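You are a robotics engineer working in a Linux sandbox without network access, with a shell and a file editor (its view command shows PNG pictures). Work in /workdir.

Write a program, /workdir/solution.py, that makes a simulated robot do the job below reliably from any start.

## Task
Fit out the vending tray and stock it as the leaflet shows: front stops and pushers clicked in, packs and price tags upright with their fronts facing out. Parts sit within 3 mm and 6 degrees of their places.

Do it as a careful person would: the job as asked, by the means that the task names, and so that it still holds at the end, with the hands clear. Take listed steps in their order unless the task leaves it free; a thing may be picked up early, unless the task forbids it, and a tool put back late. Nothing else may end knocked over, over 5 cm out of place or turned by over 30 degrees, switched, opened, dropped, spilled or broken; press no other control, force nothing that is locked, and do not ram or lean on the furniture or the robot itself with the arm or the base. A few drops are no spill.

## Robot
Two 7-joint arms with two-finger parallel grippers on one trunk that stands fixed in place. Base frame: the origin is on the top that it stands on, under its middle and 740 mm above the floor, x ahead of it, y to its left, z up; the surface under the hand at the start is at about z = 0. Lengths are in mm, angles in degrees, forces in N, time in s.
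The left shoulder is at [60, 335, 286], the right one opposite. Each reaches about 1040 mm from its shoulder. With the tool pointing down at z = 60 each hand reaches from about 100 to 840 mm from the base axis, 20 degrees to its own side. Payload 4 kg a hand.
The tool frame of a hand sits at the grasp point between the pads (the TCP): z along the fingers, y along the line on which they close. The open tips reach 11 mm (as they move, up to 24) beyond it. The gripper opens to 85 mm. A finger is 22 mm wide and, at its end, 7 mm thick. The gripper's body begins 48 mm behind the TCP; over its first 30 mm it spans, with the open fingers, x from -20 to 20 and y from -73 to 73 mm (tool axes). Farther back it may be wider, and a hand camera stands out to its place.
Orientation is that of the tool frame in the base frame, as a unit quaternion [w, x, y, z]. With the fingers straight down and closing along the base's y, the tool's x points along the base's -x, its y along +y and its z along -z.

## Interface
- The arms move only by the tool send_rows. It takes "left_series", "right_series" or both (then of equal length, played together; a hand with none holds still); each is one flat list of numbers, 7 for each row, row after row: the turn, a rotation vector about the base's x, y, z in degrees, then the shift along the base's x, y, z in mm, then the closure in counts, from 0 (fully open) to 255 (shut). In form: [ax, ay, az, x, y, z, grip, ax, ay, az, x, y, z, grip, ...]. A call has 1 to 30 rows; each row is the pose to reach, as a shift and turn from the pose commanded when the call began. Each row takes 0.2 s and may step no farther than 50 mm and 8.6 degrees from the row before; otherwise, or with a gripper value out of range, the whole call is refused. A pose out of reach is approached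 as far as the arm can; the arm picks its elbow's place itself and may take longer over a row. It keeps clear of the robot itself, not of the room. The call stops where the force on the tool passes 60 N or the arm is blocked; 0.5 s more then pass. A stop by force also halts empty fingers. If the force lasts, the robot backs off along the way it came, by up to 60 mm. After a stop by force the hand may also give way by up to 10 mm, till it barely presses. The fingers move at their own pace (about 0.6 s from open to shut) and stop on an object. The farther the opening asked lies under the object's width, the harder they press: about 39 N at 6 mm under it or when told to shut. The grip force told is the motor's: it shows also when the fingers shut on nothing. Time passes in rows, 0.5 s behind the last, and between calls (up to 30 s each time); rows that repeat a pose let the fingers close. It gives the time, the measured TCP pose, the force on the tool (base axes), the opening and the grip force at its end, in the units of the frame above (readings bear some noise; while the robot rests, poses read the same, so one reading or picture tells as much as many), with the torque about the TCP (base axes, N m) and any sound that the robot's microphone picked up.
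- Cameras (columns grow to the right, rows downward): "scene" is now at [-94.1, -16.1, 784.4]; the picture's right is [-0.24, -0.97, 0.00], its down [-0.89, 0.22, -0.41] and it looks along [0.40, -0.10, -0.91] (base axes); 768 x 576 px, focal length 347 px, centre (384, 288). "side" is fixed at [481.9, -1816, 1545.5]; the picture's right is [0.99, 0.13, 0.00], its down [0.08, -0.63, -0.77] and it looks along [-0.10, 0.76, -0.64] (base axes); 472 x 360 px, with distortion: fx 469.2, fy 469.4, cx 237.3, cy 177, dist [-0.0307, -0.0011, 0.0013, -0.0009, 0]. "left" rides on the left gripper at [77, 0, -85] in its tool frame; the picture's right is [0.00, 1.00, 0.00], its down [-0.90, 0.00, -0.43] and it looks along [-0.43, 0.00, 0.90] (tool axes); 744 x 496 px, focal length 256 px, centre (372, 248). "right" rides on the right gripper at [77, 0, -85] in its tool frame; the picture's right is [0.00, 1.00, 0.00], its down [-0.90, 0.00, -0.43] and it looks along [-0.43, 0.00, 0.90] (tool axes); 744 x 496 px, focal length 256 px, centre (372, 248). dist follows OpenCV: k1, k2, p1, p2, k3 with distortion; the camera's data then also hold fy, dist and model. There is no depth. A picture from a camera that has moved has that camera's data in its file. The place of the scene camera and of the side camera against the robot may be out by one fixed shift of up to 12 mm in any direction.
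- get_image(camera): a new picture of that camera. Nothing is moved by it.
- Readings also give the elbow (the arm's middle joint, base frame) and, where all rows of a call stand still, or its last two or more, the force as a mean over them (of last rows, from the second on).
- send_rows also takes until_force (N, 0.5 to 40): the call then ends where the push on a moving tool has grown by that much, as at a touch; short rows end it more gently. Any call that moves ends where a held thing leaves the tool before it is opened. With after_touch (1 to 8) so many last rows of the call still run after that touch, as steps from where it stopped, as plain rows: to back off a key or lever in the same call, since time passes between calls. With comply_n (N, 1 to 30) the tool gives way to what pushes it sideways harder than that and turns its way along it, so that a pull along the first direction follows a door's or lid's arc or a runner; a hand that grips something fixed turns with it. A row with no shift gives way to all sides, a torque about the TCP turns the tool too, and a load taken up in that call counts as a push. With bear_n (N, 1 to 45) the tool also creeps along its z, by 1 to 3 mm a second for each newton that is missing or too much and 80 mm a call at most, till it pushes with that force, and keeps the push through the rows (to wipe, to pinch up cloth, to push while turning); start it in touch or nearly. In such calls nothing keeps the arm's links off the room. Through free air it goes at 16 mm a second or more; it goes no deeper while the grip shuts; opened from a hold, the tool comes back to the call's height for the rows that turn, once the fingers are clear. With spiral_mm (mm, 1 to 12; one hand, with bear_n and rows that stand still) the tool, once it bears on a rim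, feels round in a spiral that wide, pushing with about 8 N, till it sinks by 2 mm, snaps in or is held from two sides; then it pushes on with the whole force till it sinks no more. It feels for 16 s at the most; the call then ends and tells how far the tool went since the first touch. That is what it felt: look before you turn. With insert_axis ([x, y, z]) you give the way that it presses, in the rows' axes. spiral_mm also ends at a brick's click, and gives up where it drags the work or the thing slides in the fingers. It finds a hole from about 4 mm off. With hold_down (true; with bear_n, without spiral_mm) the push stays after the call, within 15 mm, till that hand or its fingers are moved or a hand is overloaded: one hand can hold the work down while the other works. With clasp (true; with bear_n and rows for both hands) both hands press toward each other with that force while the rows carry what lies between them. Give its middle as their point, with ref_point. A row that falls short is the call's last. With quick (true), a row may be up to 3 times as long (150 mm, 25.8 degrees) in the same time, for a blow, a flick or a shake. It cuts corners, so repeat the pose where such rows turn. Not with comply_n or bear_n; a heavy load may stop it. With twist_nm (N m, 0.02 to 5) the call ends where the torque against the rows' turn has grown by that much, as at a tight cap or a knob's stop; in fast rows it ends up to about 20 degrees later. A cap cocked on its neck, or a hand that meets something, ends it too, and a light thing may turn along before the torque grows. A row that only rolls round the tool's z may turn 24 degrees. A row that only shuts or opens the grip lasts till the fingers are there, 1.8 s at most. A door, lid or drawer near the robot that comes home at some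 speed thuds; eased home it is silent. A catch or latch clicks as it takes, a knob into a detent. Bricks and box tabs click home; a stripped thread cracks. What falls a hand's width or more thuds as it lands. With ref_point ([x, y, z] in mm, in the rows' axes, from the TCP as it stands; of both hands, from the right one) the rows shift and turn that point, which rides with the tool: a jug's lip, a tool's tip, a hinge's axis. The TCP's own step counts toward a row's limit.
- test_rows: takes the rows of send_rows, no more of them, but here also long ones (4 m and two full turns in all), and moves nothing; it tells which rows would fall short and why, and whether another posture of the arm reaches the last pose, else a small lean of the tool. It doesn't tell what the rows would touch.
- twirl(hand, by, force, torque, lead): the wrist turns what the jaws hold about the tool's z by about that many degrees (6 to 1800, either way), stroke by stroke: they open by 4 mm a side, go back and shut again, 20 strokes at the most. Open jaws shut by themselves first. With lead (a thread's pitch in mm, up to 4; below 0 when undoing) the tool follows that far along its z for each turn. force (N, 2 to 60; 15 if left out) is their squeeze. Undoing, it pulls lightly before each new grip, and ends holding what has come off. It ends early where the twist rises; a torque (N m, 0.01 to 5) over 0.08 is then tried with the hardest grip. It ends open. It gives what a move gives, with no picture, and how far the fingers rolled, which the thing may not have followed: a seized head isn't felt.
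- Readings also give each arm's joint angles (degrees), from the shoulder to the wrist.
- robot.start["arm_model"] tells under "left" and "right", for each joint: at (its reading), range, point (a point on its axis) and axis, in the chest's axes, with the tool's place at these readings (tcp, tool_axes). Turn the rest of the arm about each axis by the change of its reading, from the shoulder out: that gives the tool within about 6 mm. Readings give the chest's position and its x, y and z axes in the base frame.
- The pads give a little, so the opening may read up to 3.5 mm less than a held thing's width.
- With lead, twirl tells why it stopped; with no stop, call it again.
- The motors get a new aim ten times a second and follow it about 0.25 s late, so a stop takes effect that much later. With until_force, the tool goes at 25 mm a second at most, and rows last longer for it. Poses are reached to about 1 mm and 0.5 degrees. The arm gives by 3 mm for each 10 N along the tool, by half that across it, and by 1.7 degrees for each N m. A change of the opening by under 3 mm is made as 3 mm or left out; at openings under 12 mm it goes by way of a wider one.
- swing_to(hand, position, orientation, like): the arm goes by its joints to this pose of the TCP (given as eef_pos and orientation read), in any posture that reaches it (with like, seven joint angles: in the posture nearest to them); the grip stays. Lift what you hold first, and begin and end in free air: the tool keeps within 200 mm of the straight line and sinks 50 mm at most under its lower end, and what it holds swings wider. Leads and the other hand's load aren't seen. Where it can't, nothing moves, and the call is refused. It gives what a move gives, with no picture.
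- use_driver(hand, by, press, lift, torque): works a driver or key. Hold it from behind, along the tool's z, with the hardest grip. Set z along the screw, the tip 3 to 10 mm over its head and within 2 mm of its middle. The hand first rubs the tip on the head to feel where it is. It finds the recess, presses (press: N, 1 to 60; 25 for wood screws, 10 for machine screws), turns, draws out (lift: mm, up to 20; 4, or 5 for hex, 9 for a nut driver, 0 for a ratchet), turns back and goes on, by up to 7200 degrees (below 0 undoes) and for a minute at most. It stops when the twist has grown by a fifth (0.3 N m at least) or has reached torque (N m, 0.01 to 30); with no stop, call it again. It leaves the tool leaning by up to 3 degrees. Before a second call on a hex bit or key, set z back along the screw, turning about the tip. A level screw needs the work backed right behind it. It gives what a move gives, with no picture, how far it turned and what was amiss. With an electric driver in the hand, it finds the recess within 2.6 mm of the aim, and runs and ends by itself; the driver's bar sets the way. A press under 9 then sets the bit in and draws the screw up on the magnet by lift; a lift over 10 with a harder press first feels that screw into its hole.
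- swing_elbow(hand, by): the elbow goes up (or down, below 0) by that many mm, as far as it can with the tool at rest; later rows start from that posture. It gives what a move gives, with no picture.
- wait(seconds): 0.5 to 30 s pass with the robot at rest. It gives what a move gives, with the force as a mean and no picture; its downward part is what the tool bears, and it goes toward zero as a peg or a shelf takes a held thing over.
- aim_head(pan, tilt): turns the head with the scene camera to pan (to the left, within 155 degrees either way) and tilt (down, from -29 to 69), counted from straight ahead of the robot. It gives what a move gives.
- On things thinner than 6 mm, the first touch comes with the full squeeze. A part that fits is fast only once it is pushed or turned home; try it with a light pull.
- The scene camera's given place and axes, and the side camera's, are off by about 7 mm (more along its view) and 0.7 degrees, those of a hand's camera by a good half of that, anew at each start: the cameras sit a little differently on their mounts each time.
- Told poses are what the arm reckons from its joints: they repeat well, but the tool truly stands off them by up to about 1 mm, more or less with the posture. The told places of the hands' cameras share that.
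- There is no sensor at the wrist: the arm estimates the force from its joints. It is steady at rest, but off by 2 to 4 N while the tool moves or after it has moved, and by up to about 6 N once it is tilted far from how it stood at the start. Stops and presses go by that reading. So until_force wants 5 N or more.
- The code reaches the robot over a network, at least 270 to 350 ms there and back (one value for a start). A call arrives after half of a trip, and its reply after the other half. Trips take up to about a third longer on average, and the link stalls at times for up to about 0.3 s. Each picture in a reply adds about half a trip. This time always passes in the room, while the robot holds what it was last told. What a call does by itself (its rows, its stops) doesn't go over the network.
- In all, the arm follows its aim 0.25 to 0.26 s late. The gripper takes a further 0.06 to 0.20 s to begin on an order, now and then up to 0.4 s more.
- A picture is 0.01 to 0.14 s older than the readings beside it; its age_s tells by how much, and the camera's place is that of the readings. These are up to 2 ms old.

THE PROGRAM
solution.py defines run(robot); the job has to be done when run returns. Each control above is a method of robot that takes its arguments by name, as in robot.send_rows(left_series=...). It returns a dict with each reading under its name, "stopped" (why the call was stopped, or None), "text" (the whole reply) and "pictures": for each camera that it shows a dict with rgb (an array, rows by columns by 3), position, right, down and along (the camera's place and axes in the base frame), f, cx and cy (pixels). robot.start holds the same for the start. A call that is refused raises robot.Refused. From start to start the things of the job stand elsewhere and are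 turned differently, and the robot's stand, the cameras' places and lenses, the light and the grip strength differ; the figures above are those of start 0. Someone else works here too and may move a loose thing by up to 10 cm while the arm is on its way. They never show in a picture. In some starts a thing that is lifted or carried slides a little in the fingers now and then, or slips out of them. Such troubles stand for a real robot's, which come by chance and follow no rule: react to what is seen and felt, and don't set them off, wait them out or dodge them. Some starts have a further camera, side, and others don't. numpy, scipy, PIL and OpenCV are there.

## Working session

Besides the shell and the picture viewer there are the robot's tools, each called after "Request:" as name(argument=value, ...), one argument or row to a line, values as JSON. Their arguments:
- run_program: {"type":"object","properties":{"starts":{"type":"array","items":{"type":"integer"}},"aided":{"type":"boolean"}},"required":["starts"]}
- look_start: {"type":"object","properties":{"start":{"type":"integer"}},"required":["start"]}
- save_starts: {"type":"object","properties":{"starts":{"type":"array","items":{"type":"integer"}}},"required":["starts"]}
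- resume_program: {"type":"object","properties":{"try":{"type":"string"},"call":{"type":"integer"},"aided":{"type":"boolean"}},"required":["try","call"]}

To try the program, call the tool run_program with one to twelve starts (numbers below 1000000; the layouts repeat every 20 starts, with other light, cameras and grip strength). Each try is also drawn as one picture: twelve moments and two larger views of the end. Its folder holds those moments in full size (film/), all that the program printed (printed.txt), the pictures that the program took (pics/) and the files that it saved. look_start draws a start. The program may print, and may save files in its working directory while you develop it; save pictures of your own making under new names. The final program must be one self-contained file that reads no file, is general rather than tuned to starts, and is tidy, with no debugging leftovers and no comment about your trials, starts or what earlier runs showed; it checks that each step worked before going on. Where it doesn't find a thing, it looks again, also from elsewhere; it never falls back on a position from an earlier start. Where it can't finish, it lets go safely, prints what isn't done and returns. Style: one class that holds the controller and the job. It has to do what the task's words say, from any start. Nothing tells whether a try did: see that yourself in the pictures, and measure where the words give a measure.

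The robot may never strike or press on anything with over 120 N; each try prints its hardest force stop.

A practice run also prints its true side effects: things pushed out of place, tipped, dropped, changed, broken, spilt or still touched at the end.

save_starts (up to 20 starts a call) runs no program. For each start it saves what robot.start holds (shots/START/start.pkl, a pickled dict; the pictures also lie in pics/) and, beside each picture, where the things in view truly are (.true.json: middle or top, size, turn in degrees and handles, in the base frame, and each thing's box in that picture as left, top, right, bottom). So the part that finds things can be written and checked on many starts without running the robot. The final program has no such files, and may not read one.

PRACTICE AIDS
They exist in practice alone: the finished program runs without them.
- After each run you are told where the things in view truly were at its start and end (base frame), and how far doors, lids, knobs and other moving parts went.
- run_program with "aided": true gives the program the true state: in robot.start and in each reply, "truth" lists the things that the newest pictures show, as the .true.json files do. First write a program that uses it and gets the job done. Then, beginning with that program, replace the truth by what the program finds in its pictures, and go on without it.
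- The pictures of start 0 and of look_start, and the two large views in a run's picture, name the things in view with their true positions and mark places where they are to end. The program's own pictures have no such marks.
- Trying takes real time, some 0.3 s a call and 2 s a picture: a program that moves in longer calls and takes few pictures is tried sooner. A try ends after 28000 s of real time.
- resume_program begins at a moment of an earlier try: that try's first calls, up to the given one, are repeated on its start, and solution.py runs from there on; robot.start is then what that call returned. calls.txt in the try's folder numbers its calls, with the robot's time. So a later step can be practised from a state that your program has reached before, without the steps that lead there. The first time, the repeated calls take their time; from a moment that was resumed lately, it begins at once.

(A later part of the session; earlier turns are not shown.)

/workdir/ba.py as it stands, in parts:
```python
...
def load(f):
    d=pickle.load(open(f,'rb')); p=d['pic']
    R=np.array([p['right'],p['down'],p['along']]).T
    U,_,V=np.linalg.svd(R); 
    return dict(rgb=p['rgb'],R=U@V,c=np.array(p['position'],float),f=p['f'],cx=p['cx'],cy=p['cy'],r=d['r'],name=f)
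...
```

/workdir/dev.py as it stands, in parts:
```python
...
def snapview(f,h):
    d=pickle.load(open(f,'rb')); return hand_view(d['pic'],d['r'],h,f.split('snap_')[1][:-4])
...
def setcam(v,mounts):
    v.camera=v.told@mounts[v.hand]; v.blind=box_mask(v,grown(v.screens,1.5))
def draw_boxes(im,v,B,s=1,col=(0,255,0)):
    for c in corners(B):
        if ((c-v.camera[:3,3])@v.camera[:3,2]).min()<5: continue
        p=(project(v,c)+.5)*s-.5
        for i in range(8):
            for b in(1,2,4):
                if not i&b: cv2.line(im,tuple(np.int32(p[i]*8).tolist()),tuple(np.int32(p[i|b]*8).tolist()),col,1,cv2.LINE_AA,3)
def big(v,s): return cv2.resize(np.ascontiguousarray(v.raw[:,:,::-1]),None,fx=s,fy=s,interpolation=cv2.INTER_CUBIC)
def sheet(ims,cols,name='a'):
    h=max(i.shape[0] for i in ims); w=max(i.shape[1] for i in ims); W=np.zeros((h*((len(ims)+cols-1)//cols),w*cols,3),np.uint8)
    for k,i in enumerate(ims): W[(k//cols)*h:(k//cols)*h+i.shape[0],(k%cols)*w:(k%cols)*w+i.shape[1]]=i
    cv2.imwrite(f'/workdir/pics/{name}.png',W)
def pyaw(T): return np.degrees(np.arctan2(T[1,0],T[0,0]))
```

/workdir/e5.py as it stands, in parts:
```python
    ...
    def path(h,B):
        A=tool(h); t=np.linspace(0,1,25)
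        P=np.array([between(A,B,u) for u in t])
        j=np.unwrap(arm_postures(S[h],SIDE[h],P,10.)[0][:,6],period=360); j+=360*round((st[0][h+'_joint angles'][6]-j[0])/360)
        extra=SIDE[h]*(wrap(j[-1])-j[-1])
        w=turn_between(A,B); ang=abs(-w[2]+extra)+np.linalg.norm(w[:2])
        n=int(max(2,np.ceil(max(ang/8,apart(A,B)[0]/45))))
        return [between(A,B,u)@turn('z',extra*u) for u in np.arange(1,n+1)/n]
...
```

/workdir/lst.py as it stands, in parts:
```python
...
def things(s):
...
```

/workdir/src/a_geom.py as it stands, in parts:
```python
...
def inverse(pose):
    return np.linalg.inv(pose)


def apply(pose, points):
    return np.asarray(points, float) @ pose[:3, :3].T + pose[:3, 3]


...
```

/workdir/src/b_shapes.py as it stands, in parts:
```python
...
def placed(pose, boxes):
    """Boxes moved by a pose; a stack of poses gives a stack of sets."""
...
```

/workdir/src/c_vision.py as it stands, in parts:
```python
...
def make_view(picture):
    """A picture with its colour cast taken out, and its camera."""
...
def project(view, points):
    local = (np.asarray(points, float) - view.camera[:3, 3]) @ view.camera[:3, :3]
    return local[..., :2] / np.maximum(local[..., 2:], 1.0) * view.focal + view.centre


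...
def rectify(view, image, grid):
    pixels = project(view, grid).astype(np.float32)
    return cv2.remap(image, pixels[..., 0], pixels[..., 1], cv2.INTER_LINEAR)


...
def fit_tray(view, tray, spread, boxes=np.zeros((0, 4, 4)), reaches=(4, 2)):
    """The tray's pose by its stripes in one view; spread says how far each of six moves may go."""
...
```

View /workdir/start0/pics/000_scene.png

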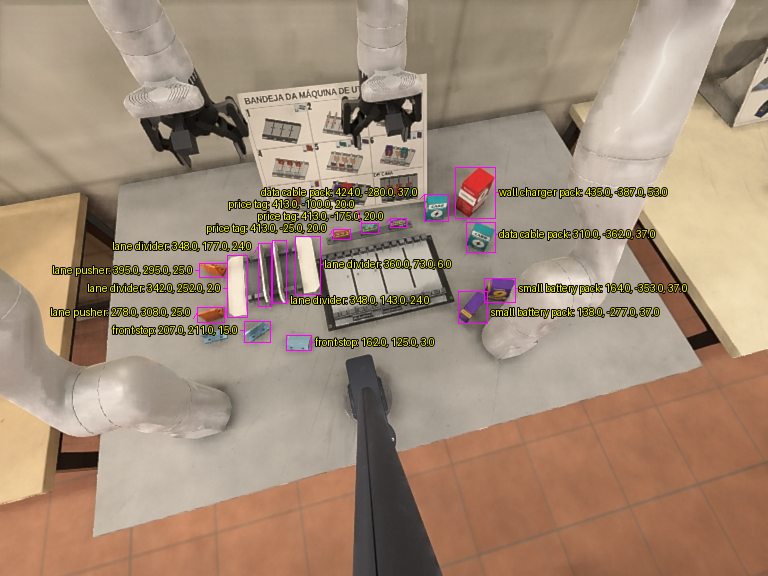

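```bash
cd /workdir && cat e5.py && cat t1.py && cat lst.py && cat mont.py && ls runs runs/005_start1 runs/006_start2 && cat e4.py base.py
```

```text
import pickle
def run(robot):
    st=[robot.start]; out={'start':robot.start,'views':[]}
    def tool(h):
        r=st[0]; T=shift(*r[h+'_eef_pos']); T[:3,:3]=Rotation.from_quat(r[h+'_orientation'],scalar_first=True).as_matrix(); return T
    S={h:np.array([60,SIDE[h]*335,286.]) for h in SIDE}
    def path(h,B):
        A=tool(h); t=np.linspace(0,1,25)
        P=np.array([between(A,B,u) for u in t])
        j=np.unwrap(arm_postures(S[h],SIDE[h],P,10.)[0][:,6],period=360); j+=360*round((st[0][h+'_joint angles'][6]-j[0])/360)
        extra=SIDE[h]*(wrap(j[-1])-j[-1])
        w=turn_between(A,B); ang=abs(-w[2]+extra)+np.linalg.norm(w[:2])
        n=int(max(2,np.ceil(max(ang/8,apart(A,B)[0]/45))))
        return [between(A,B,u)@turn('z',extra*u) for u in np.arange(1,n+1)/n]
    def go(goals):
        P={h:path(h,B) for h,B in goals.items()}; n=max(map(len,P.values()))
        for h in P: P[h]+= [P[h][-1]]*(n-len(P[h])+1)
        for k in range(0,n+1,20):
            kw={}
            for h in P:
                A=tool(h); kw[h+'_series']=[float(x) for T in P[h][k:k+20] for x in (*turn_between(A,T),*(T[:3,3]-A[:3,3]),0)]
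            st[0]=robot.send_rows(**kw)
        for h,B in goals.items():
            if apart(tool(h),B)[0]>3: print('off',h,apart(tool(h),B),st[0]['text'])
    def snap(h,name):
        out['views'].append(dict(name=name,hand=h,pic=robot.get_image(camera=h)['pictures'][h],r={k:v for k,v in st[0].items() if k not in('pictures',)}))
    tags=np.array([t['centre'] for t in robot.start['truth'] if t['name']=='price tag'])
    O=np.array([tags[0,0]-128.7,round(np.median(tags[:,1])/50)*50]); print(O,len(tags))
    def at(x,y,z,yaw): return pointing_down(O[0]+x,O[1]+y,z,yaw)@shift(-77,0,85)
    side=lambda s:[at(110,s*230,380,s*90),at(max(-110,230-O[0]),s*230,380,s*90)]
    cal=lambda s:[at(50,s*30,230,s*165),at(-10,-s*40,200,s*90),at(-60,0,230,s*10)]
    L,R=side(1),side(-1)
    go({'left':L[0],'right':R[0]}); snap('left','s0'); snap('right','s0')
    go({'left':L[1],'right':R[1]}); snap('left','s1'); snap('right','s1')
    go({'right':pointing_down(330,-400,330,-90)})
    for i,T in enumerate(cal(1)[::-1]): go({'left':T}); snap('left',f'c{i}')
    go({'left':pointing_down(330,400,330,90)})
    for i,T in enumerate(cal(-1)[::-1]): go({'right':T}); snap('right',f'c{i}')
    out['O']=O
    pickle.dump(out,open('survey.pkl','wb'))
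from dev import *
for s in (DIVIDER,STOP,PUSHER,TAG,SMALL_PACK): print(s.name,len(s.edges),len(s.alike),[np.round(np.degrees(np.arccos(r[2,2]))) for r in s.rests])
out={}
for f in sorted(glob.glob('runs/00[67]*/survey.pkl')):
    d=pickle.load(open(f,'rb')); t=time.time()
    sv=make_view(d['start']['pictures']['scene']); sc,T=match_tray(sv,(350,0),300,range(-30,31,3),3); t1=time.time()-t
    V=[hand_view(v['pic'],v['r'],v['hand'],v['name']) for v in d['views']]
    C=[v for v in V if v.name[0]=='c']
    tray,m=calib(C,T)
    print(f[5:-11],round(sc,2),T[:2,3]-d['O'],round(pyaw(T)),tray[:2,3]-d['O'],round(pyaw(tray),2),m['left'][:3,3],m['right'][:3,3],[v.q for v in C],round(t1,1),round(time.time()-t,1))
    out[int(f.split('start')[1][:-11])]=(f,tray,m)
pickle.dump(out,open('cal.pkl','wb'))
import json,glob,sys
def things(s):
    out={}
    for f in glob.glob(f'shots/{s}/pics/*.true.json'):
        j=json.load(open(f))
        for k in j:
            if k not in('time_s','things'): print('extra',k,j[k])
        for t in j['things']:
            out[(t['name'],tuple(t['centre']))]=t
    return [out[k] for k in sorted(out)]
if __name__=='__main__':
  for s in map(int,sys.argv[1:]):
    print('start',s)
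    for t in things(s):
        print('  ',t['name'],t['centre'],t['size'],t['yaw'],t['tilt'],{k:v for k,v in t.items() if k not in('name','centre','size','yaw','tilt','box','foot_top_z')})
import sys,pickle,numpy as np,cv2,glob
# usage: mont.py out cols scale rot files...   (file may end in :x0,y0,x1,y1)
out,cols,sc,rot=sys.argv[1],int(sys.argv[2]),float(sys.argv[3]),int(sys.argv[4])
ims=[]
for f in sys.argv[5:]:
    crop=None
    if ':' in f: f,c=f.split(':'); crop=list(map(int,c.split(',')))
    if f.endswith('pkl'): im=pickle.load(open(f,'rb'))['pic']['rgb'][:,:,::-1]
    else: im=cv2.imread(f)
    if crop: im=im[crop[1]:crop[3],crop[0]:crop[2]]
    if rot: im=im[::-1,::-1]
    ims.append(cv2.resize(np.ascontiguousarray(im),None,fx=sc,fy=sc,interpolation=cv2.INTER_CUBIC if sc>=1 else cv2.INTER_AREA))
h=max(i.shape[0] for i in ims); w=max(i.shape[1] for i in ims)
rows=(len(ims)+cols-1)//cols
W=np.zeros((h*rows,w*cols,3),np.uint8)
for k,i in enumerate(ims): W[(k//cols)*h:(k//cols)*h+i.shape[0],(k%cols)*w:(k%cols)*w+i.shape[1]]=i
cv2.imwrite('pics/'+out+'.png',W)
runs:
002_start0
003_start0
004_start4
005_start1
006_start10
006_start14
006_start2
006_start3
007_start0
007_start1
007_start12
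007_start13
007_start15
007_start17
007_start18
007_start19
007_start7
007_start8

runs/005_start1:
calls.txt
film
film.png
pics
printed.txt
snap_cal0.pkl
snap_cal1.pkl
snap_cal2.pkl
snap_cal3.pkl
snap_cal4.pkl
snap_cal5.pkl
snap_calr0.pkl
snap_calr1.pkl
snap_calr2.pkl
snap_calr3.pkl
snap_calr4.pkl
snap_div_done.pkl
snap_div_held.pkl
snap_div_hov.pkl
snap_div_over.pkl
snap_pack_done.pkl
snap_pack_held.pkl
snap_pack_hov.pkl
snap_pack_over.pkl
snap_push_done.pkl
snap_push_held.pkl
snap_push_hov.pkl
snap_push_over.pkl
snap_stop_done.pkl
snap_stop_held.pkl
snap_stop_hov.pkl
snap_stop_over.pkl
snap_tag_done.pkl
snap_tag_held.pkl
snap_tag_hov.pkl
snap_tag_over.pkl
solution.py

runs/006_start2:
calls.txt
film
film.png
pics
printed.txt
solution.py
survey.pkl
import time
def run(robot):
    s = Base(robot)
    O=np.array([334.3,0,0])
    def G(w): return int(np.clip(round((85.3-w)*255/85.3),0,255))
    def rep(t,h='left'):
        r=s.r; extra=[l for l in r['text'].split('\n') if not l.startswith(('left_','right_','chest','head','clock','left joints','right joints'))]
        print(t,r['clock'],r[h+'_eef_pos'],r[h+'_wrist_force'],r[h+'_wrist_torque'],r[h+'_finger_gap'],r[h+'_finger_force'],extra)
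    def still(h,n,**kw):
        s.r=robot.send_rows(**{h+'_series':[0,0,0,0,0,0,s.g[h]]*n},**kw)
    h='left'
    s.move('right',[380,-380,300])
    for i,(p,y) in enumerate([([350,0,170],0),([330,0,170],90),([300,0,170],160),([280,0,70],90),([236,20,60],90),([310,0,60],0)]):
        s.move(h,p,rz(y)@DOWN,hold=2); s.snap(h,f'cal{i}')
    for (x,y,w) in [(310,35,0),(310,35,40),(180,0,0),(180,0,12),(180,0,40),(180,0,60),(180,0,85)]:
        s.move(h,[x,y,70],rz(90)@DOWN,g=G(w),hold=3)
        z0=(12 if x>300 else 0)+(28 if w<50 else 25 if w<70 else 16)
        s.move(h,[x,y,z0],hold=2); rep('pre')
        s.move(h,[x,y,z0-12],step=.5,until_force=6); rep(f'touch {x} {w}')
        s.p[h]=s.pose(h)[0]; s.move(h,[x,y,70]); rep('up')
    def job(name,c,th,zg,w,tgt,zt,force,yaw=90,wo=16,**kw):
        R=rz(th+yaw)@DOWN
        s.move(h,[*c,150],R,g=G(wo)); s.move(h,[*c,zg+35],hold=2); s.snap(h,name+'_hov')
        s.move(h,[*c,zg],step=8,hold=1); rep(name+' at'); s.move(h,g=G(w)); rep('shut')
        s.move(h,[*c,150],step=20,hold=1); rep('lift'); s.snap(h,name+'_held')
        s.move(h,[*tgt,150],rz(yaw)@DOWN); s.move(h,[*tgt,zt+22],step=20,hold=2); rep('over'); s.snap(h,name+'_over')
        s.move(h,[*tgt,zt-3],step=1.5,until_force=7); rep('touch')
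        for f in force:
            still(h,8,bear_n=f); rep(f'bear {f}')
        still(h,2); rep('after')
        s.move(h,g=G(wo),hold=1); rep('open')
        s.p[h]=s.pose(h)[0]
        s.move(h,s.p[h]+[0,0,45],step=10,hold=1); rep('off'); s.snap(h,name+'_done')
        s.move(h,[*s.p[h][:2],150])
    def off(c,th,dx): return np.array(c)+rz(th)[:2,0]*dx
    job('div',[398,277],0,44+24-18,0,[O[0]-8,100],52+24-18,[10],yaw=0)
    job('stop',off([282,230],-11,5.5),-11,30+24-14,0,[O[0]-73.2+6,70],42+24-14,[10,20,30,45])
    job('push',off([372,377],26,-10.5),26,50+24-16,0,[O[0]+10.2-15,70],62+24-16,[10,20,30,45])
    job('tag',[463,75],0,36+24-13,0,[O[0]-98,0],44+24-13,[8])
    s.move(h,[380,380,250])
    h='right'
    job('pack',[438,-198],24,74+21-20,48,[O[0]-22,-70],86+21-20,[],yaw=0,wo=62)
    for i,(p,y) in enumerate([([350,0,170],0),([330,0,170],-90),([300,0,170],-160),([300,70,90],0),([270,0,80],-90)]):
        s.move(h,p,rz(y)@DOWN,hold=2); s.snap(h,f'calr{i}')
import numpy as np, cv2, pickle, json
from scipy.spatial.transform import Rotation as Rot
DOWN = np.diag([-1.0, 1.0, -1.0])
CAM_AT = np.array([77.0, 0, -85])
def rz(a): return Rot.from_euler('z', a, degrees=True).as_matrix()
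def ry(a): return Rot.from_euler('y', a, degrees=True).as_matrix()
def rx(a): return Rot.from_euler('x', a, degrees=True).as_matrix()
def quat(q): return Rot.from_quat([q[1], q[2], q[3], q[0]]).as_matrix()
class Base:
    def __init__(s, robot):
        s.robot = robot; s.r = robot.start
        s.p = {h: np.array(s.r[h + '_eef_pos'], float) for h in ('left', 'right')}
        s.R = {h: quat(s.r[h + '_orientation']) for h in ('left', 'right')}
        s.g = {h: int(np.clip(round((85 - s.r[h + '_finger_gap']) * 3), 0, 255)) for h in ('left', 'right')}
        s.n = 0
    def pose(s, h):
        return np.array(s.r[h + '_eef_pos'], float), quat(s.r[h + '_orientation'])
    def move(s, h, p=None, R=None, g=None, step=45, astep=8, hold=0, **kw):
        p = s.p[h] if p is None else np.array(p, float)
        R = s.R[h] if R is None else R
        g = s.g[h] if g is None else g
        while True:
            d = p - s.p[h]; w = np.degrees(Rot.from_matrix(R @ s.R[h].T).as_rotvec())
            n = max(1, int(np.ceil(max(np.linalg.norm(d) / step, np.linalg.norm(w) / astep))))
            m = min(n, 30 - hold)
            rows = [list(w * (i + 1) / n) + list(d * (i + 1) / n) + [g] for i in range(m)]
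            rows += [rows[-1]] * hold
            s.r = s.robot.send_rows(**{h + '_series': [float(x) for r in rows for x in r]}, **kw)
            s.g[h] = g
            if s.r['stopped']:
                print('STOP', h, s.r['stopped']); s.p[h], s.R[h] = s.pose(h); return s.r
            s.p[h] = s.p[h] + d * m / n; s.R[h] = Rot.from_rotvec(np.radians(w * m / n)).as_matrix() @ s.R[h]
            if m == n: break
        e = np.linalg.norm(s.pose(h)[0] - s.p[h])
        if e > 3: print('off', h, e, s.p[h], s.pose(h)[0])
        return s.r
    def snap(s, cam, name=None):
        r = s.robot.get_image(camera=cam); pic = r['pictures'][cam]
        s.n += 1
        pickle.dump(dict(pic=pic, r={k: v for k, v in s.r.items() if k != 'pictures'}), open(f'snap_{name or s.n}.pkl', 'wb'))
        return pic
    def cam_to(s, h, target, dist, R, up=12):
        a = np.radians(25.5 + up * -1)
        axis = np.array([-np.sin(a), 0, np.cos(a)])
        c = np.array(target, float) - dist * (R @ axis)
        return c - R @ CAM_AT
    def swing(s, h, p, R, like=None):
        q = Rot.from_matrix(R).as_quat()
        kw = {} if like is None else dict(like=[float(x) for x in like])
        s.r = s.robot.swing_to(hand=h, position=[float(x) for x in p], orientation=[float(q[3]), float(q[0]), float(q[1]), float(q[2])], **kw)
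        s.p[h], s.R[h] = np.array(p, float), R
        if s.r['stopped']: print('swing stopped', s.r['stopped']); s.p[h], s.R[h] = s.pose(h)
        return s.r
```

```bash
cd /workdir && python3 - <<'E'
import json,glob
for s in range(20):
    f=glob.glob(f'shots/{s}/pics/*scene.true.json')[0]
    d=json.load(open(f))
    if s==0: print(json.dumps(d)[:1500])
E
python3 lst.py | cut -c1-260 | head -130
```

```text
{"time_s": 0.0, "things": [{"name": "lane divider", "centre": [342.0, 252.0, 2.0], "size": [4.0, 163.0, 40.0], "yaw": 88.0, "tilt": 90, "foot_top_z": [0.0, 4.0], "box": [227, 255, 247, 317]}, {"name": "lane divider", "centre": [348.0, 177.0, 24.0], "size": [4.0, 163.0, 40.0], "yaw": -90.0, "tilt": 0, "foot_top_z": [4.0, 44.0], "box": [258, 243, 271, 306]}, {"name": "lane divider", "centre": [348.0, 143.0, 24.0], "size": [4.0, 163.0, 40.0], "yaw": -90.0, "tilt": 0, "foot_top_z": [4.0, 44.0], "box": [272, 240, 286, 303]}, {"name": "lane divider", "centre": [360.0, 73.0, 6.0], "size": [4.0, 163.0, 40.0], "yaw": 128.0, "tilt": 90, "foot_top_z": [4.0, 8.0], "box": [295, 236, 320, 294]}, {"name": "price tag", "centre": [413.0, -175.0, 20.0], "size": [42.0, 4.0, 32.0], "yaw": -90.0, "tilt": 0, "foot_top_z": [4.0, 36.0], "box": [390, 218, 406, 227]}, {"name": "small battery pack", "centre": [164.0, -353.0, 37.0], "size": [50.0, 25.0, 74.0], "yaw": -111.0, "tilt": 0, "foot_top_z": [0.0, 74.0], "box": [484, 278, 515, 302]}, {"name": "small battery pack", "centre": [138.0, -277.0, 37.0], "size": [50.0, 25.0, 74.0], "yaw": -56.0, "tilt": 0, "foot_top_z": [0.0, 74.0], "box": [458, 291, 487, 323]}, {"name": "price tag", "centre": [413.0, -25.0, 20.0], "size": [42.0, 4.0, 32.0], "yaw": -90.0, "tilt": 0, "foot_top_z": [4.0, 36.0], "box": [333, 229, 350, 239]}, {"name": "wall charger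 pack", "centre": [435.0, -387.0, 53.0], "size": [68.0, 50.0, 105.0], "yaw": -58.0, "tilt": 0, "foot_top_z": [0
```

```bash
cd /workdir && python3 - <<'E'
from lst import things
ab={'lane divider':'D','front stop':'S','lane pusher':'P','price tag':'T','small battery pack':'b','data cable pack':'c','wall charger pack':'W'}
for s in range(20):
    print(s,' '.join(f"{ab.get(t['name'],t['name'])}({t['centre'][0]:.0f},{t['centre'][1]:.0f}{','+str(int(t['centre'][2])) if t['tilt']>3 else ''}|{t['yaw']+90:.0f}{'/'+str(t['tilt']) if t['tilt']>1 else ''})" for t in things(s) if t['name']!='price tag' or t['tilt']>1), [tuple(map(int,t['centre'][:2])) for t in things(s) if t['name']=='price tag'][:1])
E
```

```text
0 c(310,-362|-41) c(424,-280|-6) S(162,125,3|162/116) S(207,211|25) D(342,252,2|178/90) D(348,143|0) D(348,177|0) D(360,73,6|218/90) P(278,308|4) P(395,295|-29) b(138,-277|34) b(164,-353|-21) W(435,-387|32) [(413, -175)]
1 c(375,-210|-31) c(438,-198|24) S(155,184|28) S(282,230|-11) D(395,319|10) D(397,243|0) D(398,277|0) D(408,181|-7) P(372,377|26) P(526,346|-28) b(181,-234|-37) b(286,-227|193) W(503,-381|162) [(463, -75)]
2 c(390,-391|216) c(471,-294|-59) S(159,74|12) S(165,-2,3|101/116) D(398,143|0) D(398,177|0) D(398,211|0) D(412,69,5|0/84) P(344,324|-25) P(500,252|-18) b(156,-217|37) b(197,-388|38) W(403,-480|11) [(463, -175)]
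3 c(226,-464|-23) c(322,-377|-20) S(135,31|5) S(212,98,3|89/116) D(330,193|3) D(346,22|-1) D(348,59|0) D(348,127|0) P(290,275|-5) P(380,286|16) b(143,-384|0) b(198,-377|260) W(443,-496|10) [(413, -225)]
4 c(404,-190|13) c(411,-273|-36) S(177,332,3|-31/116) S(208,211,3|3/116) D(342,277|0) D(348,209|0) D(348,243|0) D(357,346|-5) P(296,432|-13) P(512,299|-15) b(162,-224|-4) b(237,-289|11) W(332,-396|12) [(413, -75)]
5 c(302,-294|189) c(424,-342|-18) S(120,105,3|-83/116) S(192,205|-31) D(384,127|-3) D(398,193|0) D(398,227|0) D(422,299|2) P(369,377|-14) P(455,352|-15) b(150,-241|245) b(241,-318|63) W(434,-444|-22) [(463, -125)]
6 c(298,-369|6) c(428,-248|32) S(219,249|8) S(237,144,3|-66/116) D(398,159|0) D(398,193|0) D(398,227|0) D(429,298|-1) P(236,317|8) P(421,376|24) b(146,-172|-17) b(254,-280|-4) W(432,-344|-17) [(463, -125)]
7 c(388,-330|6) c(455,-322|-27) S(171,67,3|-19/116) S(262,203|16) D(398,109|0) D(398,143|0) D(398,177|0) D(410,249,2|163/90) P(238,320|20) P(572,175|-24) b(236,-325|11) b(290,-349|-20) W(351,-503|-6) [(463, -175)]
8 c(335,-162|2) c(342,-257|-16) S(154,297|-22) S(208,252|10) D(398,259|0) D(398,293|0) D(398,327|0) D(401,402,2|177/90) P(367,462|3) P(435,445|4) b(202,-166|-30) b(286,-185|0) W(424,-213|6) [(463, -25)]
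9 c(334,-304|35) c(435,-262|207) S(212,256|22) S(234,183|10) D(385,129|0) D(398,193|0) D(398,227|0) D(406,289|-2) P(380,331|-4) P(473,373|-18) b(161,-207|-37) b(167,-316|17) W(398,-437|-22) [(463, -125)]
10 c(276,-254|-1) c(386,-309|22) S(178,277|30) S(251,121,4|51/107) D(348,159|0) D(348,193|0) D(348,227|0) D(348,261|0) P(429,345|11) P(498,270|-6) b(108,-128|24) b(173,-340|13) W(403,-391|-12) [(413, -125)]
11 c(249,-355|-1) c(456,-238|233) S(142,228|-29) S(244,159,3|115/116) D(398,159|0) D(398,193|0) D(398,227|0) D(422,300|0) P(375,349|-11) P(503,362|-1) b(145,-347|-11) b(260,-267|-42) W(442,-368|-5) [(463, -125)]
12 c(160,-324|32) c(339,-227|-59) S(161,164|-14) S(183,296|-13) D(298,193|0) D(298,227|0) D(298,287|-4) D(338,122|-1) P(135,239|16) P(447,251|-12) b(115,-251|-22) b(303,-301|-8) W(354,-427|-12) [(363, -125)]
13 c(312,-279|89) c(438,-259|2) S(186,102|-3) S(271,218|11) D(398,193|0) D(403,130|-1) D(405,285|3) D(412,261|0) P(336,337|4) P(384,374|18) b(215,-260|-20) b(248,-370|-11) W(437,-358|-16) [(463, -125)]
14 c(260,-272|-81) c(280,-394|18) S(39,136|-19) S(147,157,3|-65/116) D(275,121|-9) D(298,193|0) D(298,227|0) D(298,261|0) P(282,361|4) P(409,335|15) b(63,-194|-22) b(179,-306|17) W(397,-452|60) [(363, -125)]
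15 c(312,-303|9) c(408,-314|255) S(143,-35,3|-21/116) S(153,194|-25) D(398,109|0) D(398,177|0) D(407,234|-3) D(409,82|1) P(485,281|32) P(559,251|7) b(149,-323|5) b(240,-305|7) W(527,-423|-15) [(463, -175)]
16 c(266,-276|244) c(435,-188|7) S(196,259|-8) S(248,358|16) D(383,384|4) D(398,259|0) D(398,293|0) D(398,327|0) P(380,486|-1) P(435,437|17) b(160,-154|8) b(266,-208|-10) W(408,-314|158) [(463, -25)]
17 c(234,-212|16) c(306,-214|8) S(114,84,3|9/116) S(167,211|3) D(348,243|0) D(348,277|0) D(349,333|0) D(359,168,5|0/83) P(325,415|6) P(461,296|-8) b(142,-266|-60) b(145,-199|5) W(459,-379|121) [(413, -75)]
18 c(362,-285|-16) c(445,-271|-30) S(224,276|-40) S(266,157,3|-88/116) D(395,291|-2) D(398,193|0) D(398,227|0) D(421,120,5|-41/88) P(365,375|-20) P(509,313|-10) b(152,-253|-14) b(272,-280|152) W(453,-415|7) [(463, -125)]
19 c(241,-325|265) c(402,-284|76) S(151,60,3|-60/116) S(163,205|0) D(398,131|6) D(398,193|0) D(398,227|0) D(462,298,2|190/90) P(359,359|2) P(419,367|-28) b(162,-187|-48) b(165,-343|32) W(393,-454|34) [(463, -125)]
```

```bash
cd /workdir && cat > v1.py <<'E'
from dev import *
ims=[]
for s,h,n in [(18,'left','s0'),(18,'left','s1'),(13,'left','s0'),(14,'right','s1')]:
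    cal=pickle.load(open('cal.pkl','rb')); d=pickle.load(open(cal[s][0],'rb'))
    v=[x for x in d['views'] if x['hand']==h and x['name']==n][0]
    ims.append(v['pic']['rgb'][:,:,::-1])
sheet(ims,2)
E
python3 v1.py
```

```text
(no output)
```

View /workdir/pics/a.png

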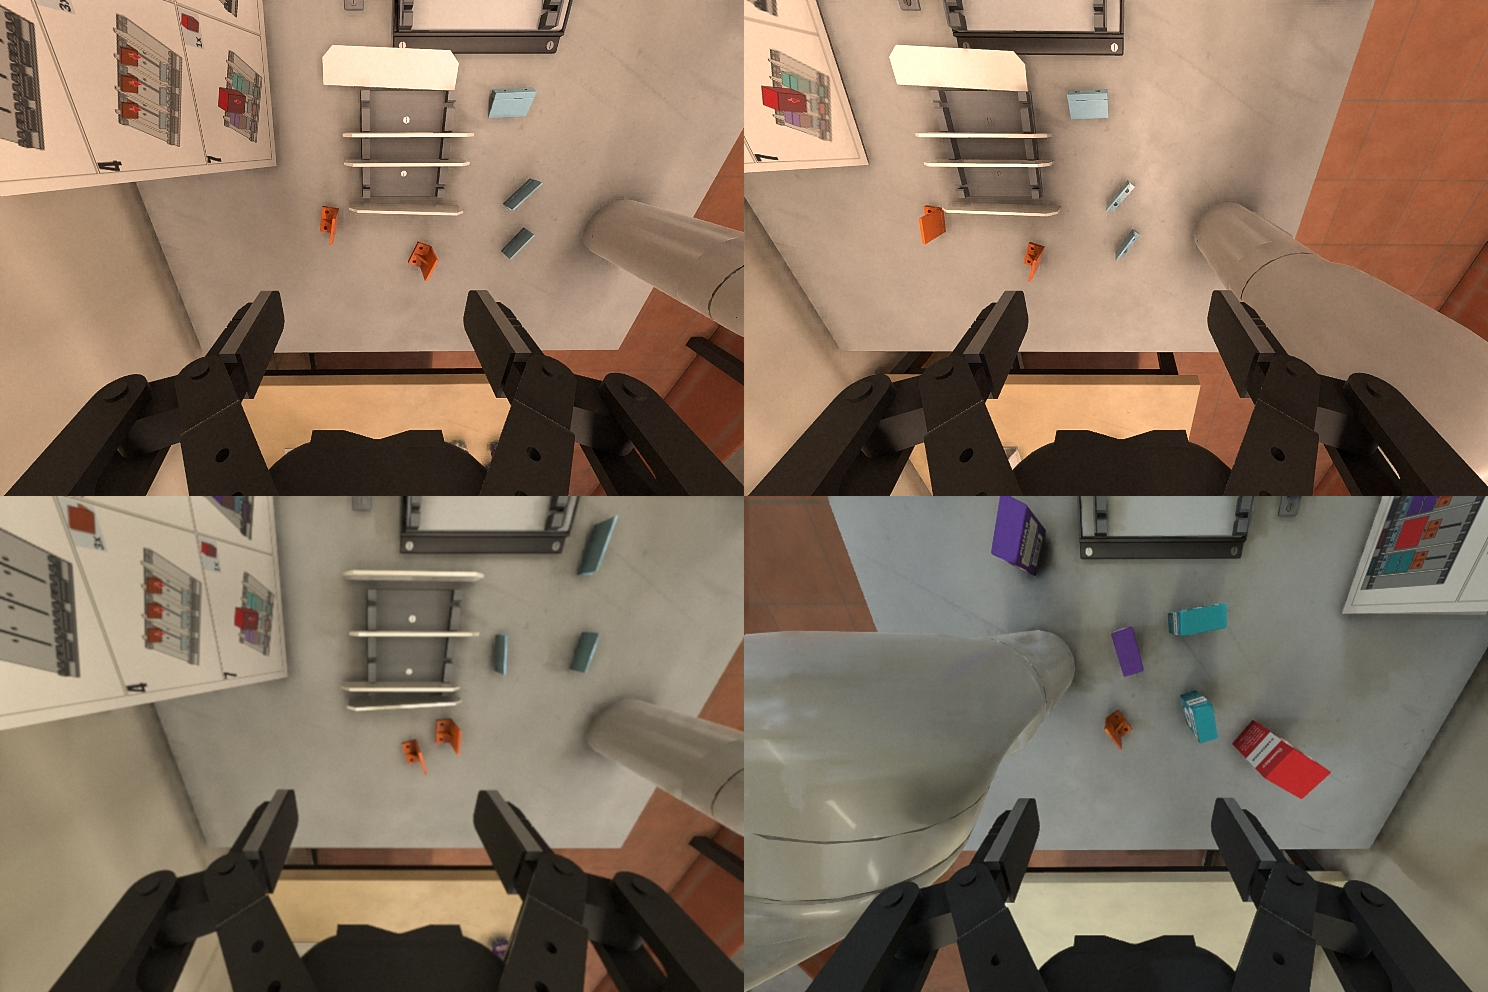

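```bash
cd /workdir && cat > v1.py <<'E'
from dev import *
from lst import things
ims=[]
for s in range(20):
    st=pickle.load(open(f'shots/{s}/start.pkl','rb'))
    tags=np.array([t['centre'] for t in things(s) if t['name']=='price tag']); O=np.array([tags[0,0]-128.7,np.median(tags[:,1])])
    v=make_view(st['pictures']['scene'])
    u,w=np.meshgrid(np.arange(330,-330,-1.75),np.arange(330,-30,-1.75))
    P=np.stack([O[0]+185+w*np.sin(np.radians(20)),O[1]+u,w*np.cos(np.radians(20))],-1)
    ims.append(np.clip(rectify(v,v.rgb,P)[:,:,::-1]*170,0,255).astype(np.uint8))
sheet(ims,4)
E
python3 v1.py
```

```text
(no output)
```

View /workdir/pics/a.png

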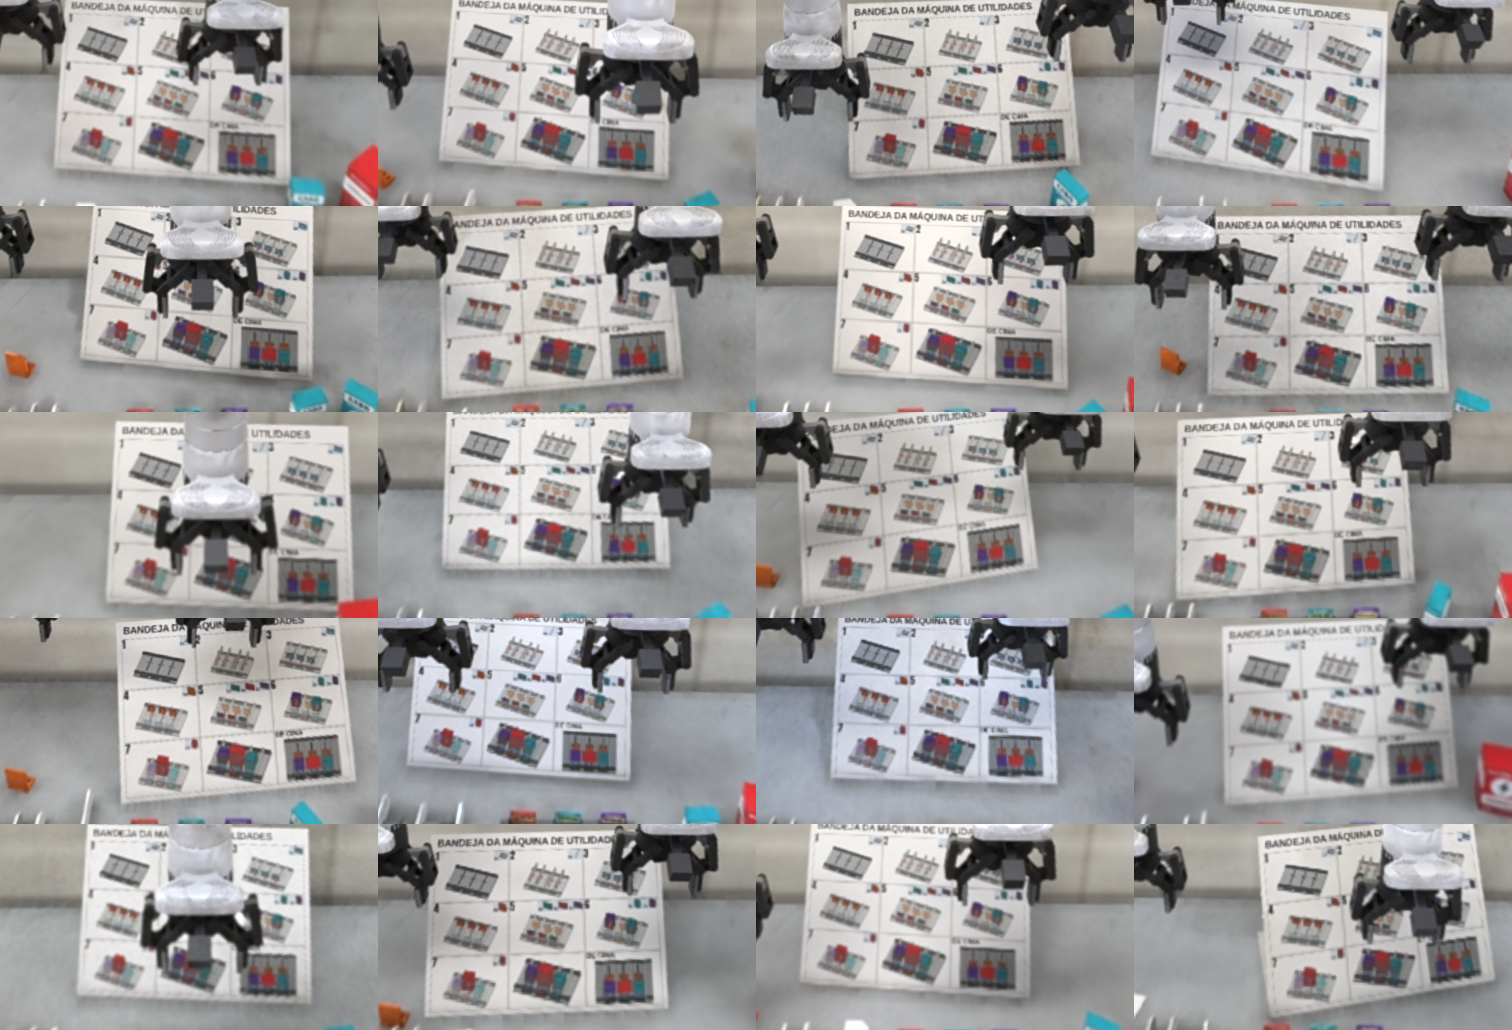

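```bash
cd /workdir
cat > r5.py <<'E'
from dev import *
import os
R='runs/005_start1/snap_'
V={n:snapview(R+n+'.pkl','right' if n.startswith(('calr','pack')) else 'left') for n in [os.path.basename(f)[5:-4] for f in glob.glob(R+'*.pkl')]}
cal=pickle.load(open('cal.pkl','rb')); _,tray,m=cal[1]
for v in V.values(): setcam(v,m)
E
cat > v1.py <<'E'
from r5 import *
print(tray[:3,3],pyaw(tray),m)
for n in ['cal0','cal1','cal2','cal3','cal4','cal5','calr0','calr1','calr2','calr3','calr4','div_over','stop_over','push_over','tag_over','tag_done','pack_over']:
    p,e,k=fit_tray(V[n],tray,np.array([2,2,1,.1,.1,.5])); d=inverse(tray)@p; print(n,k,d[:3,3],round(pyaw(d),2), (inverse(tray)@V[n].camera)[:3,3])
ims=[]
for n in ['cal3','cal4']:
    v=V[n]; im=big(v,2); draw_boxes(im,v,placed(tray,TRAY_BOXES),2); ims.append(im[:620])
sheet(ims,1)
E
python3 v1.py
```

```text
[334.45  -0.25   0.  ] -0.3796086778943373 {'left': array([[ 1.  , -0.01,  0.  ,  1.86],
       [ 0.01,  1.  , -0.  ,  0.15],
       [-0.  ,  0.  ,  1.  , -1.95],
       [ 0.  ,  0.  ,  0.  ,  1.  ]]), 'right': array([[ 1.  , -0.  , -0.  ,  0.88],
       [ 0.  ,  1.  , -0.  ,  2.41],
       [ 0.  ,  0.  ,  1.  , -0.92],
       [ 0.  ,  0.  ,  0.  ,  1.  ]])}
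cal0 144 [-0.1   0.79 -0.39] 0.0 [-61.46   1.7  256.12]
cal1 143 [ 0.17  0.39 -0.2 ] -0.02 [ -5.91 -76.29 256.63]
cal2 144 [0.33 0.46 0.04] -0.0 [ 37.36 -27.8  256.32]
cal3 124 [ 0.28 -0.29  0.07] -0.04 [-56.   -77.73 156.13]
cal4 120 [ 0.27 -0.56  0.13] -0.03 [-99.84 -56.92 146.63]
cal5 103 [0.2  0.23 0.11] -0.01 [-101.57    1.34  146.02]
calr0 120 [ 0.63 -0.68 -0.07] 0.0 [-61.88   0.22 253.76]
calr1 127 [ 0.46 -0.58  0.06] 0.04 [ -4.06  76.35 253.97]
calr2 114 [ 0.38 -0.81  0.12] -0.07 [ 36.92  24.84 253.67]
calr3 75 [ 0.31 -0.92 -0.05] 0.01 [-112.45   70.79  173.36]
calr4 104 [ 0.61 -0.74  0.12] 0.06 [-64.37  75.54 164.16]
div_over 131 [ 0.    0.49 -0.03] -0.02 [-85.52 102.04 166.03]
stop_over 94 [ 0.15 -0.5   0.04] 0.08 [-70.47  -6.92 156.03]
push_over 86 [ 0.11 -0.19 -0.08] 0.07 [ -9.49  -6.03 161.41]
tag_over 44 [0.68 0.72 0.39] 0.08 [121.3   -0.34 116.03]
tag_done 62 [0.18 0.66 0.13] 0.06 [120.38   0.76 156.02]
pack_over 86 [ 1.35 -0.64  0.08] 0.05 [-98.82 -69.13 196.47]
```

View /workdir/pics/a.png

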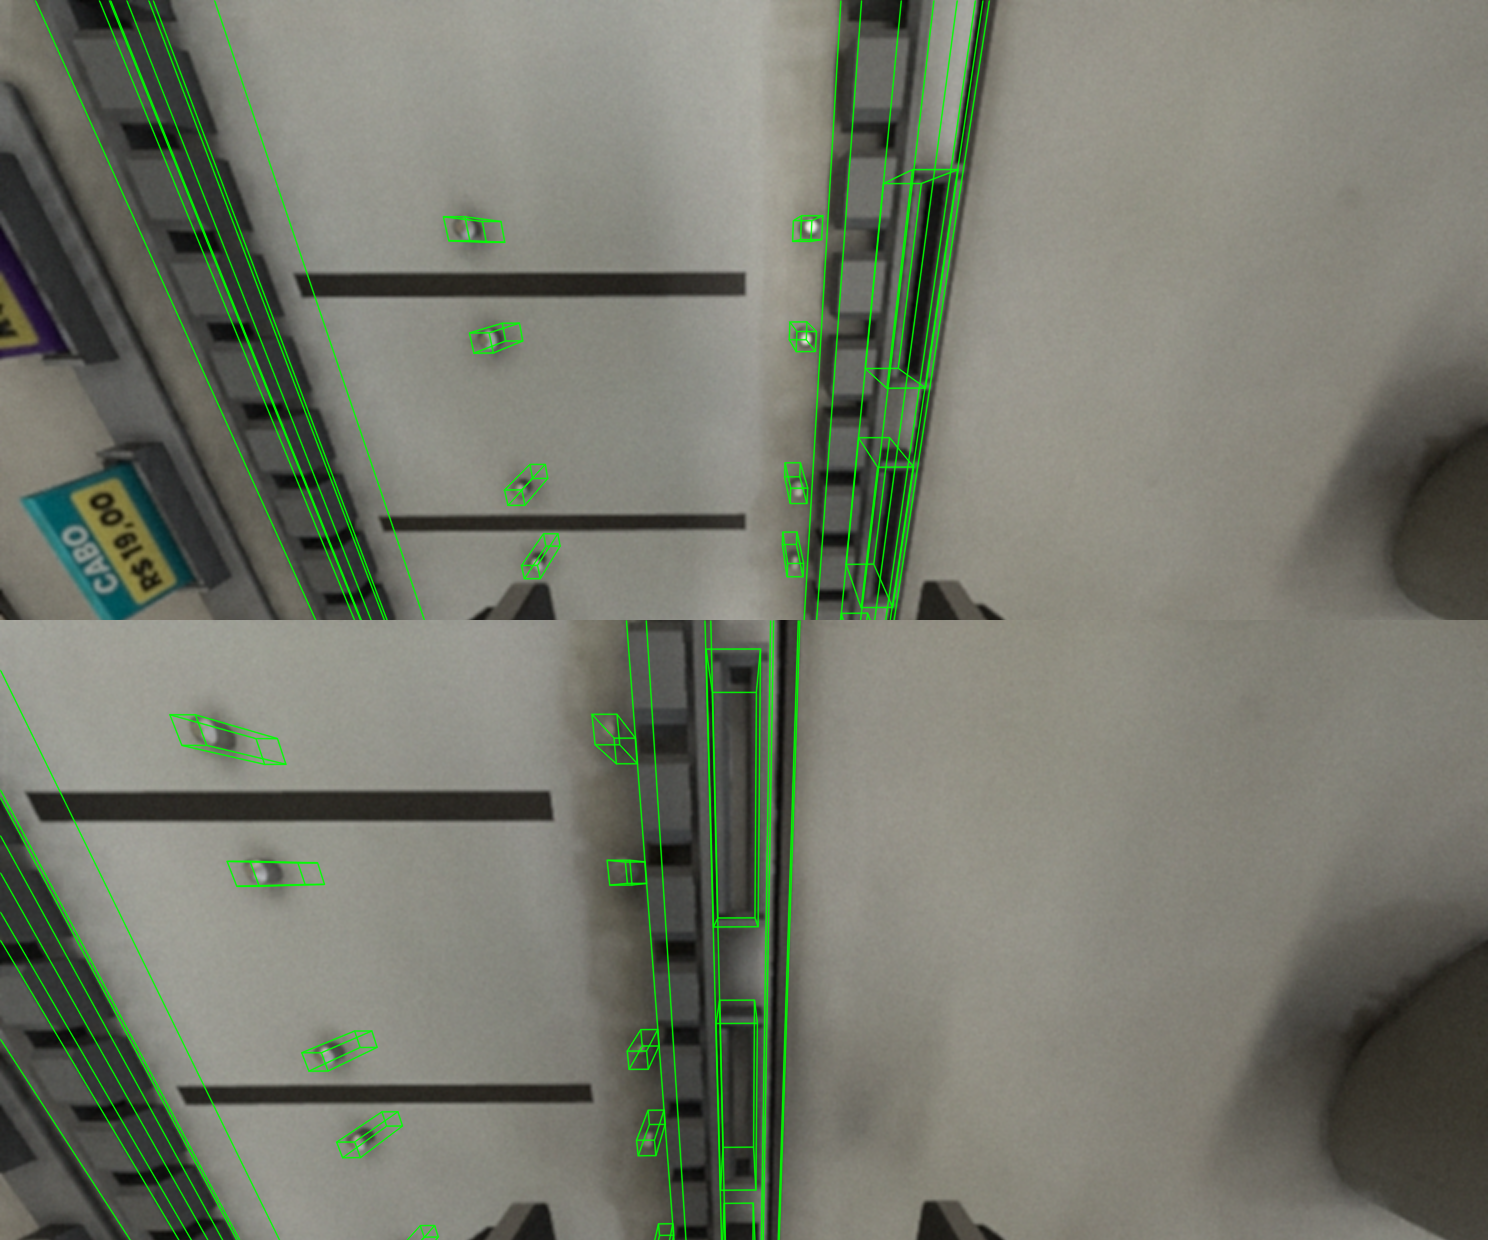

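```bash
cd /workdir && cat >> dev.py <<'E'
def ortho(v,frame,a,b,plane,val,s=8,gain=1.0,gamma=.7):
    """a: (axis,from,to) across ; b: (axis,from,to) down ; plane axis = val"""
    ua=np.arange(a[1],a[2],np.sign(a[2]-a[1])/s); ub=np.arange(b[1],b[2],np.sign(b[2]-b[1])/s)
    P=np.zeros((len(ub),len(ua),3)); P[...,a[0]]=ua[None]; P[...,b[0]]=ub[:,None]; P[...,plane]=val
    px=project(v,apply(frame,P)).astype(np.float32)
    im=cv2.remap(np.ascontiguousarray(v.raw[:,:,::-1]),px[...,0],px[...,1],cv2.INTER_CUBIC)
    im=np.clip(255*(im/255.*gain)**gamma,0,255).astype(np.uint8)
    st=1 if s>=10 else 2 if s>=5 else 10 if s>=1.5 else 20; lab=5 if s>=10 else 10 if s>=4 else 20 if s>=2 else 100 if s<1.5 else 50
    for k,(ax,f,t) in enumerate((a,b)):
        for u in range(int(min(f,t)),int(max(f,t))+1):
            if u%st: continue
            p=int(round(abs(u-f)*s)); L=12 if u%lab==0 else 5
            cv2.line(im,(p,0) if k==0 else (0,p),(p,L) if k==0 else (L,p),(0,255,255),1)
            if u%lab==0: cv2.putText(im,str(u),(p-12,24) if k==0 else (14,p+4),0,.4,(0,255,255),1)
    return im
E
cat > v1.py <<'E'
from r5 import *
def T(n): return fit_tray(V[n],tray,np.array([2,2,1,.1,.1,.5]))[0]
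ims=[ortho(V[n],T(n),(0,-115,-66),(1,-102,-38),2,26,10,2.0) for n in ['cal4','cal3']]+[ortho(V[n],T(n),(0,-115,-66),(1,-32,32),2,26,10,2.0) for n in ['cal5']]
ims+=[ortho(V[n],T(n),(0,50,99),(1,-32,32),2,26,10,2.0) for n in ['cal2','tag_over','tag_done']]
sheet(ims,3)
E
python3 v1.py
```

```text
(no output)
```

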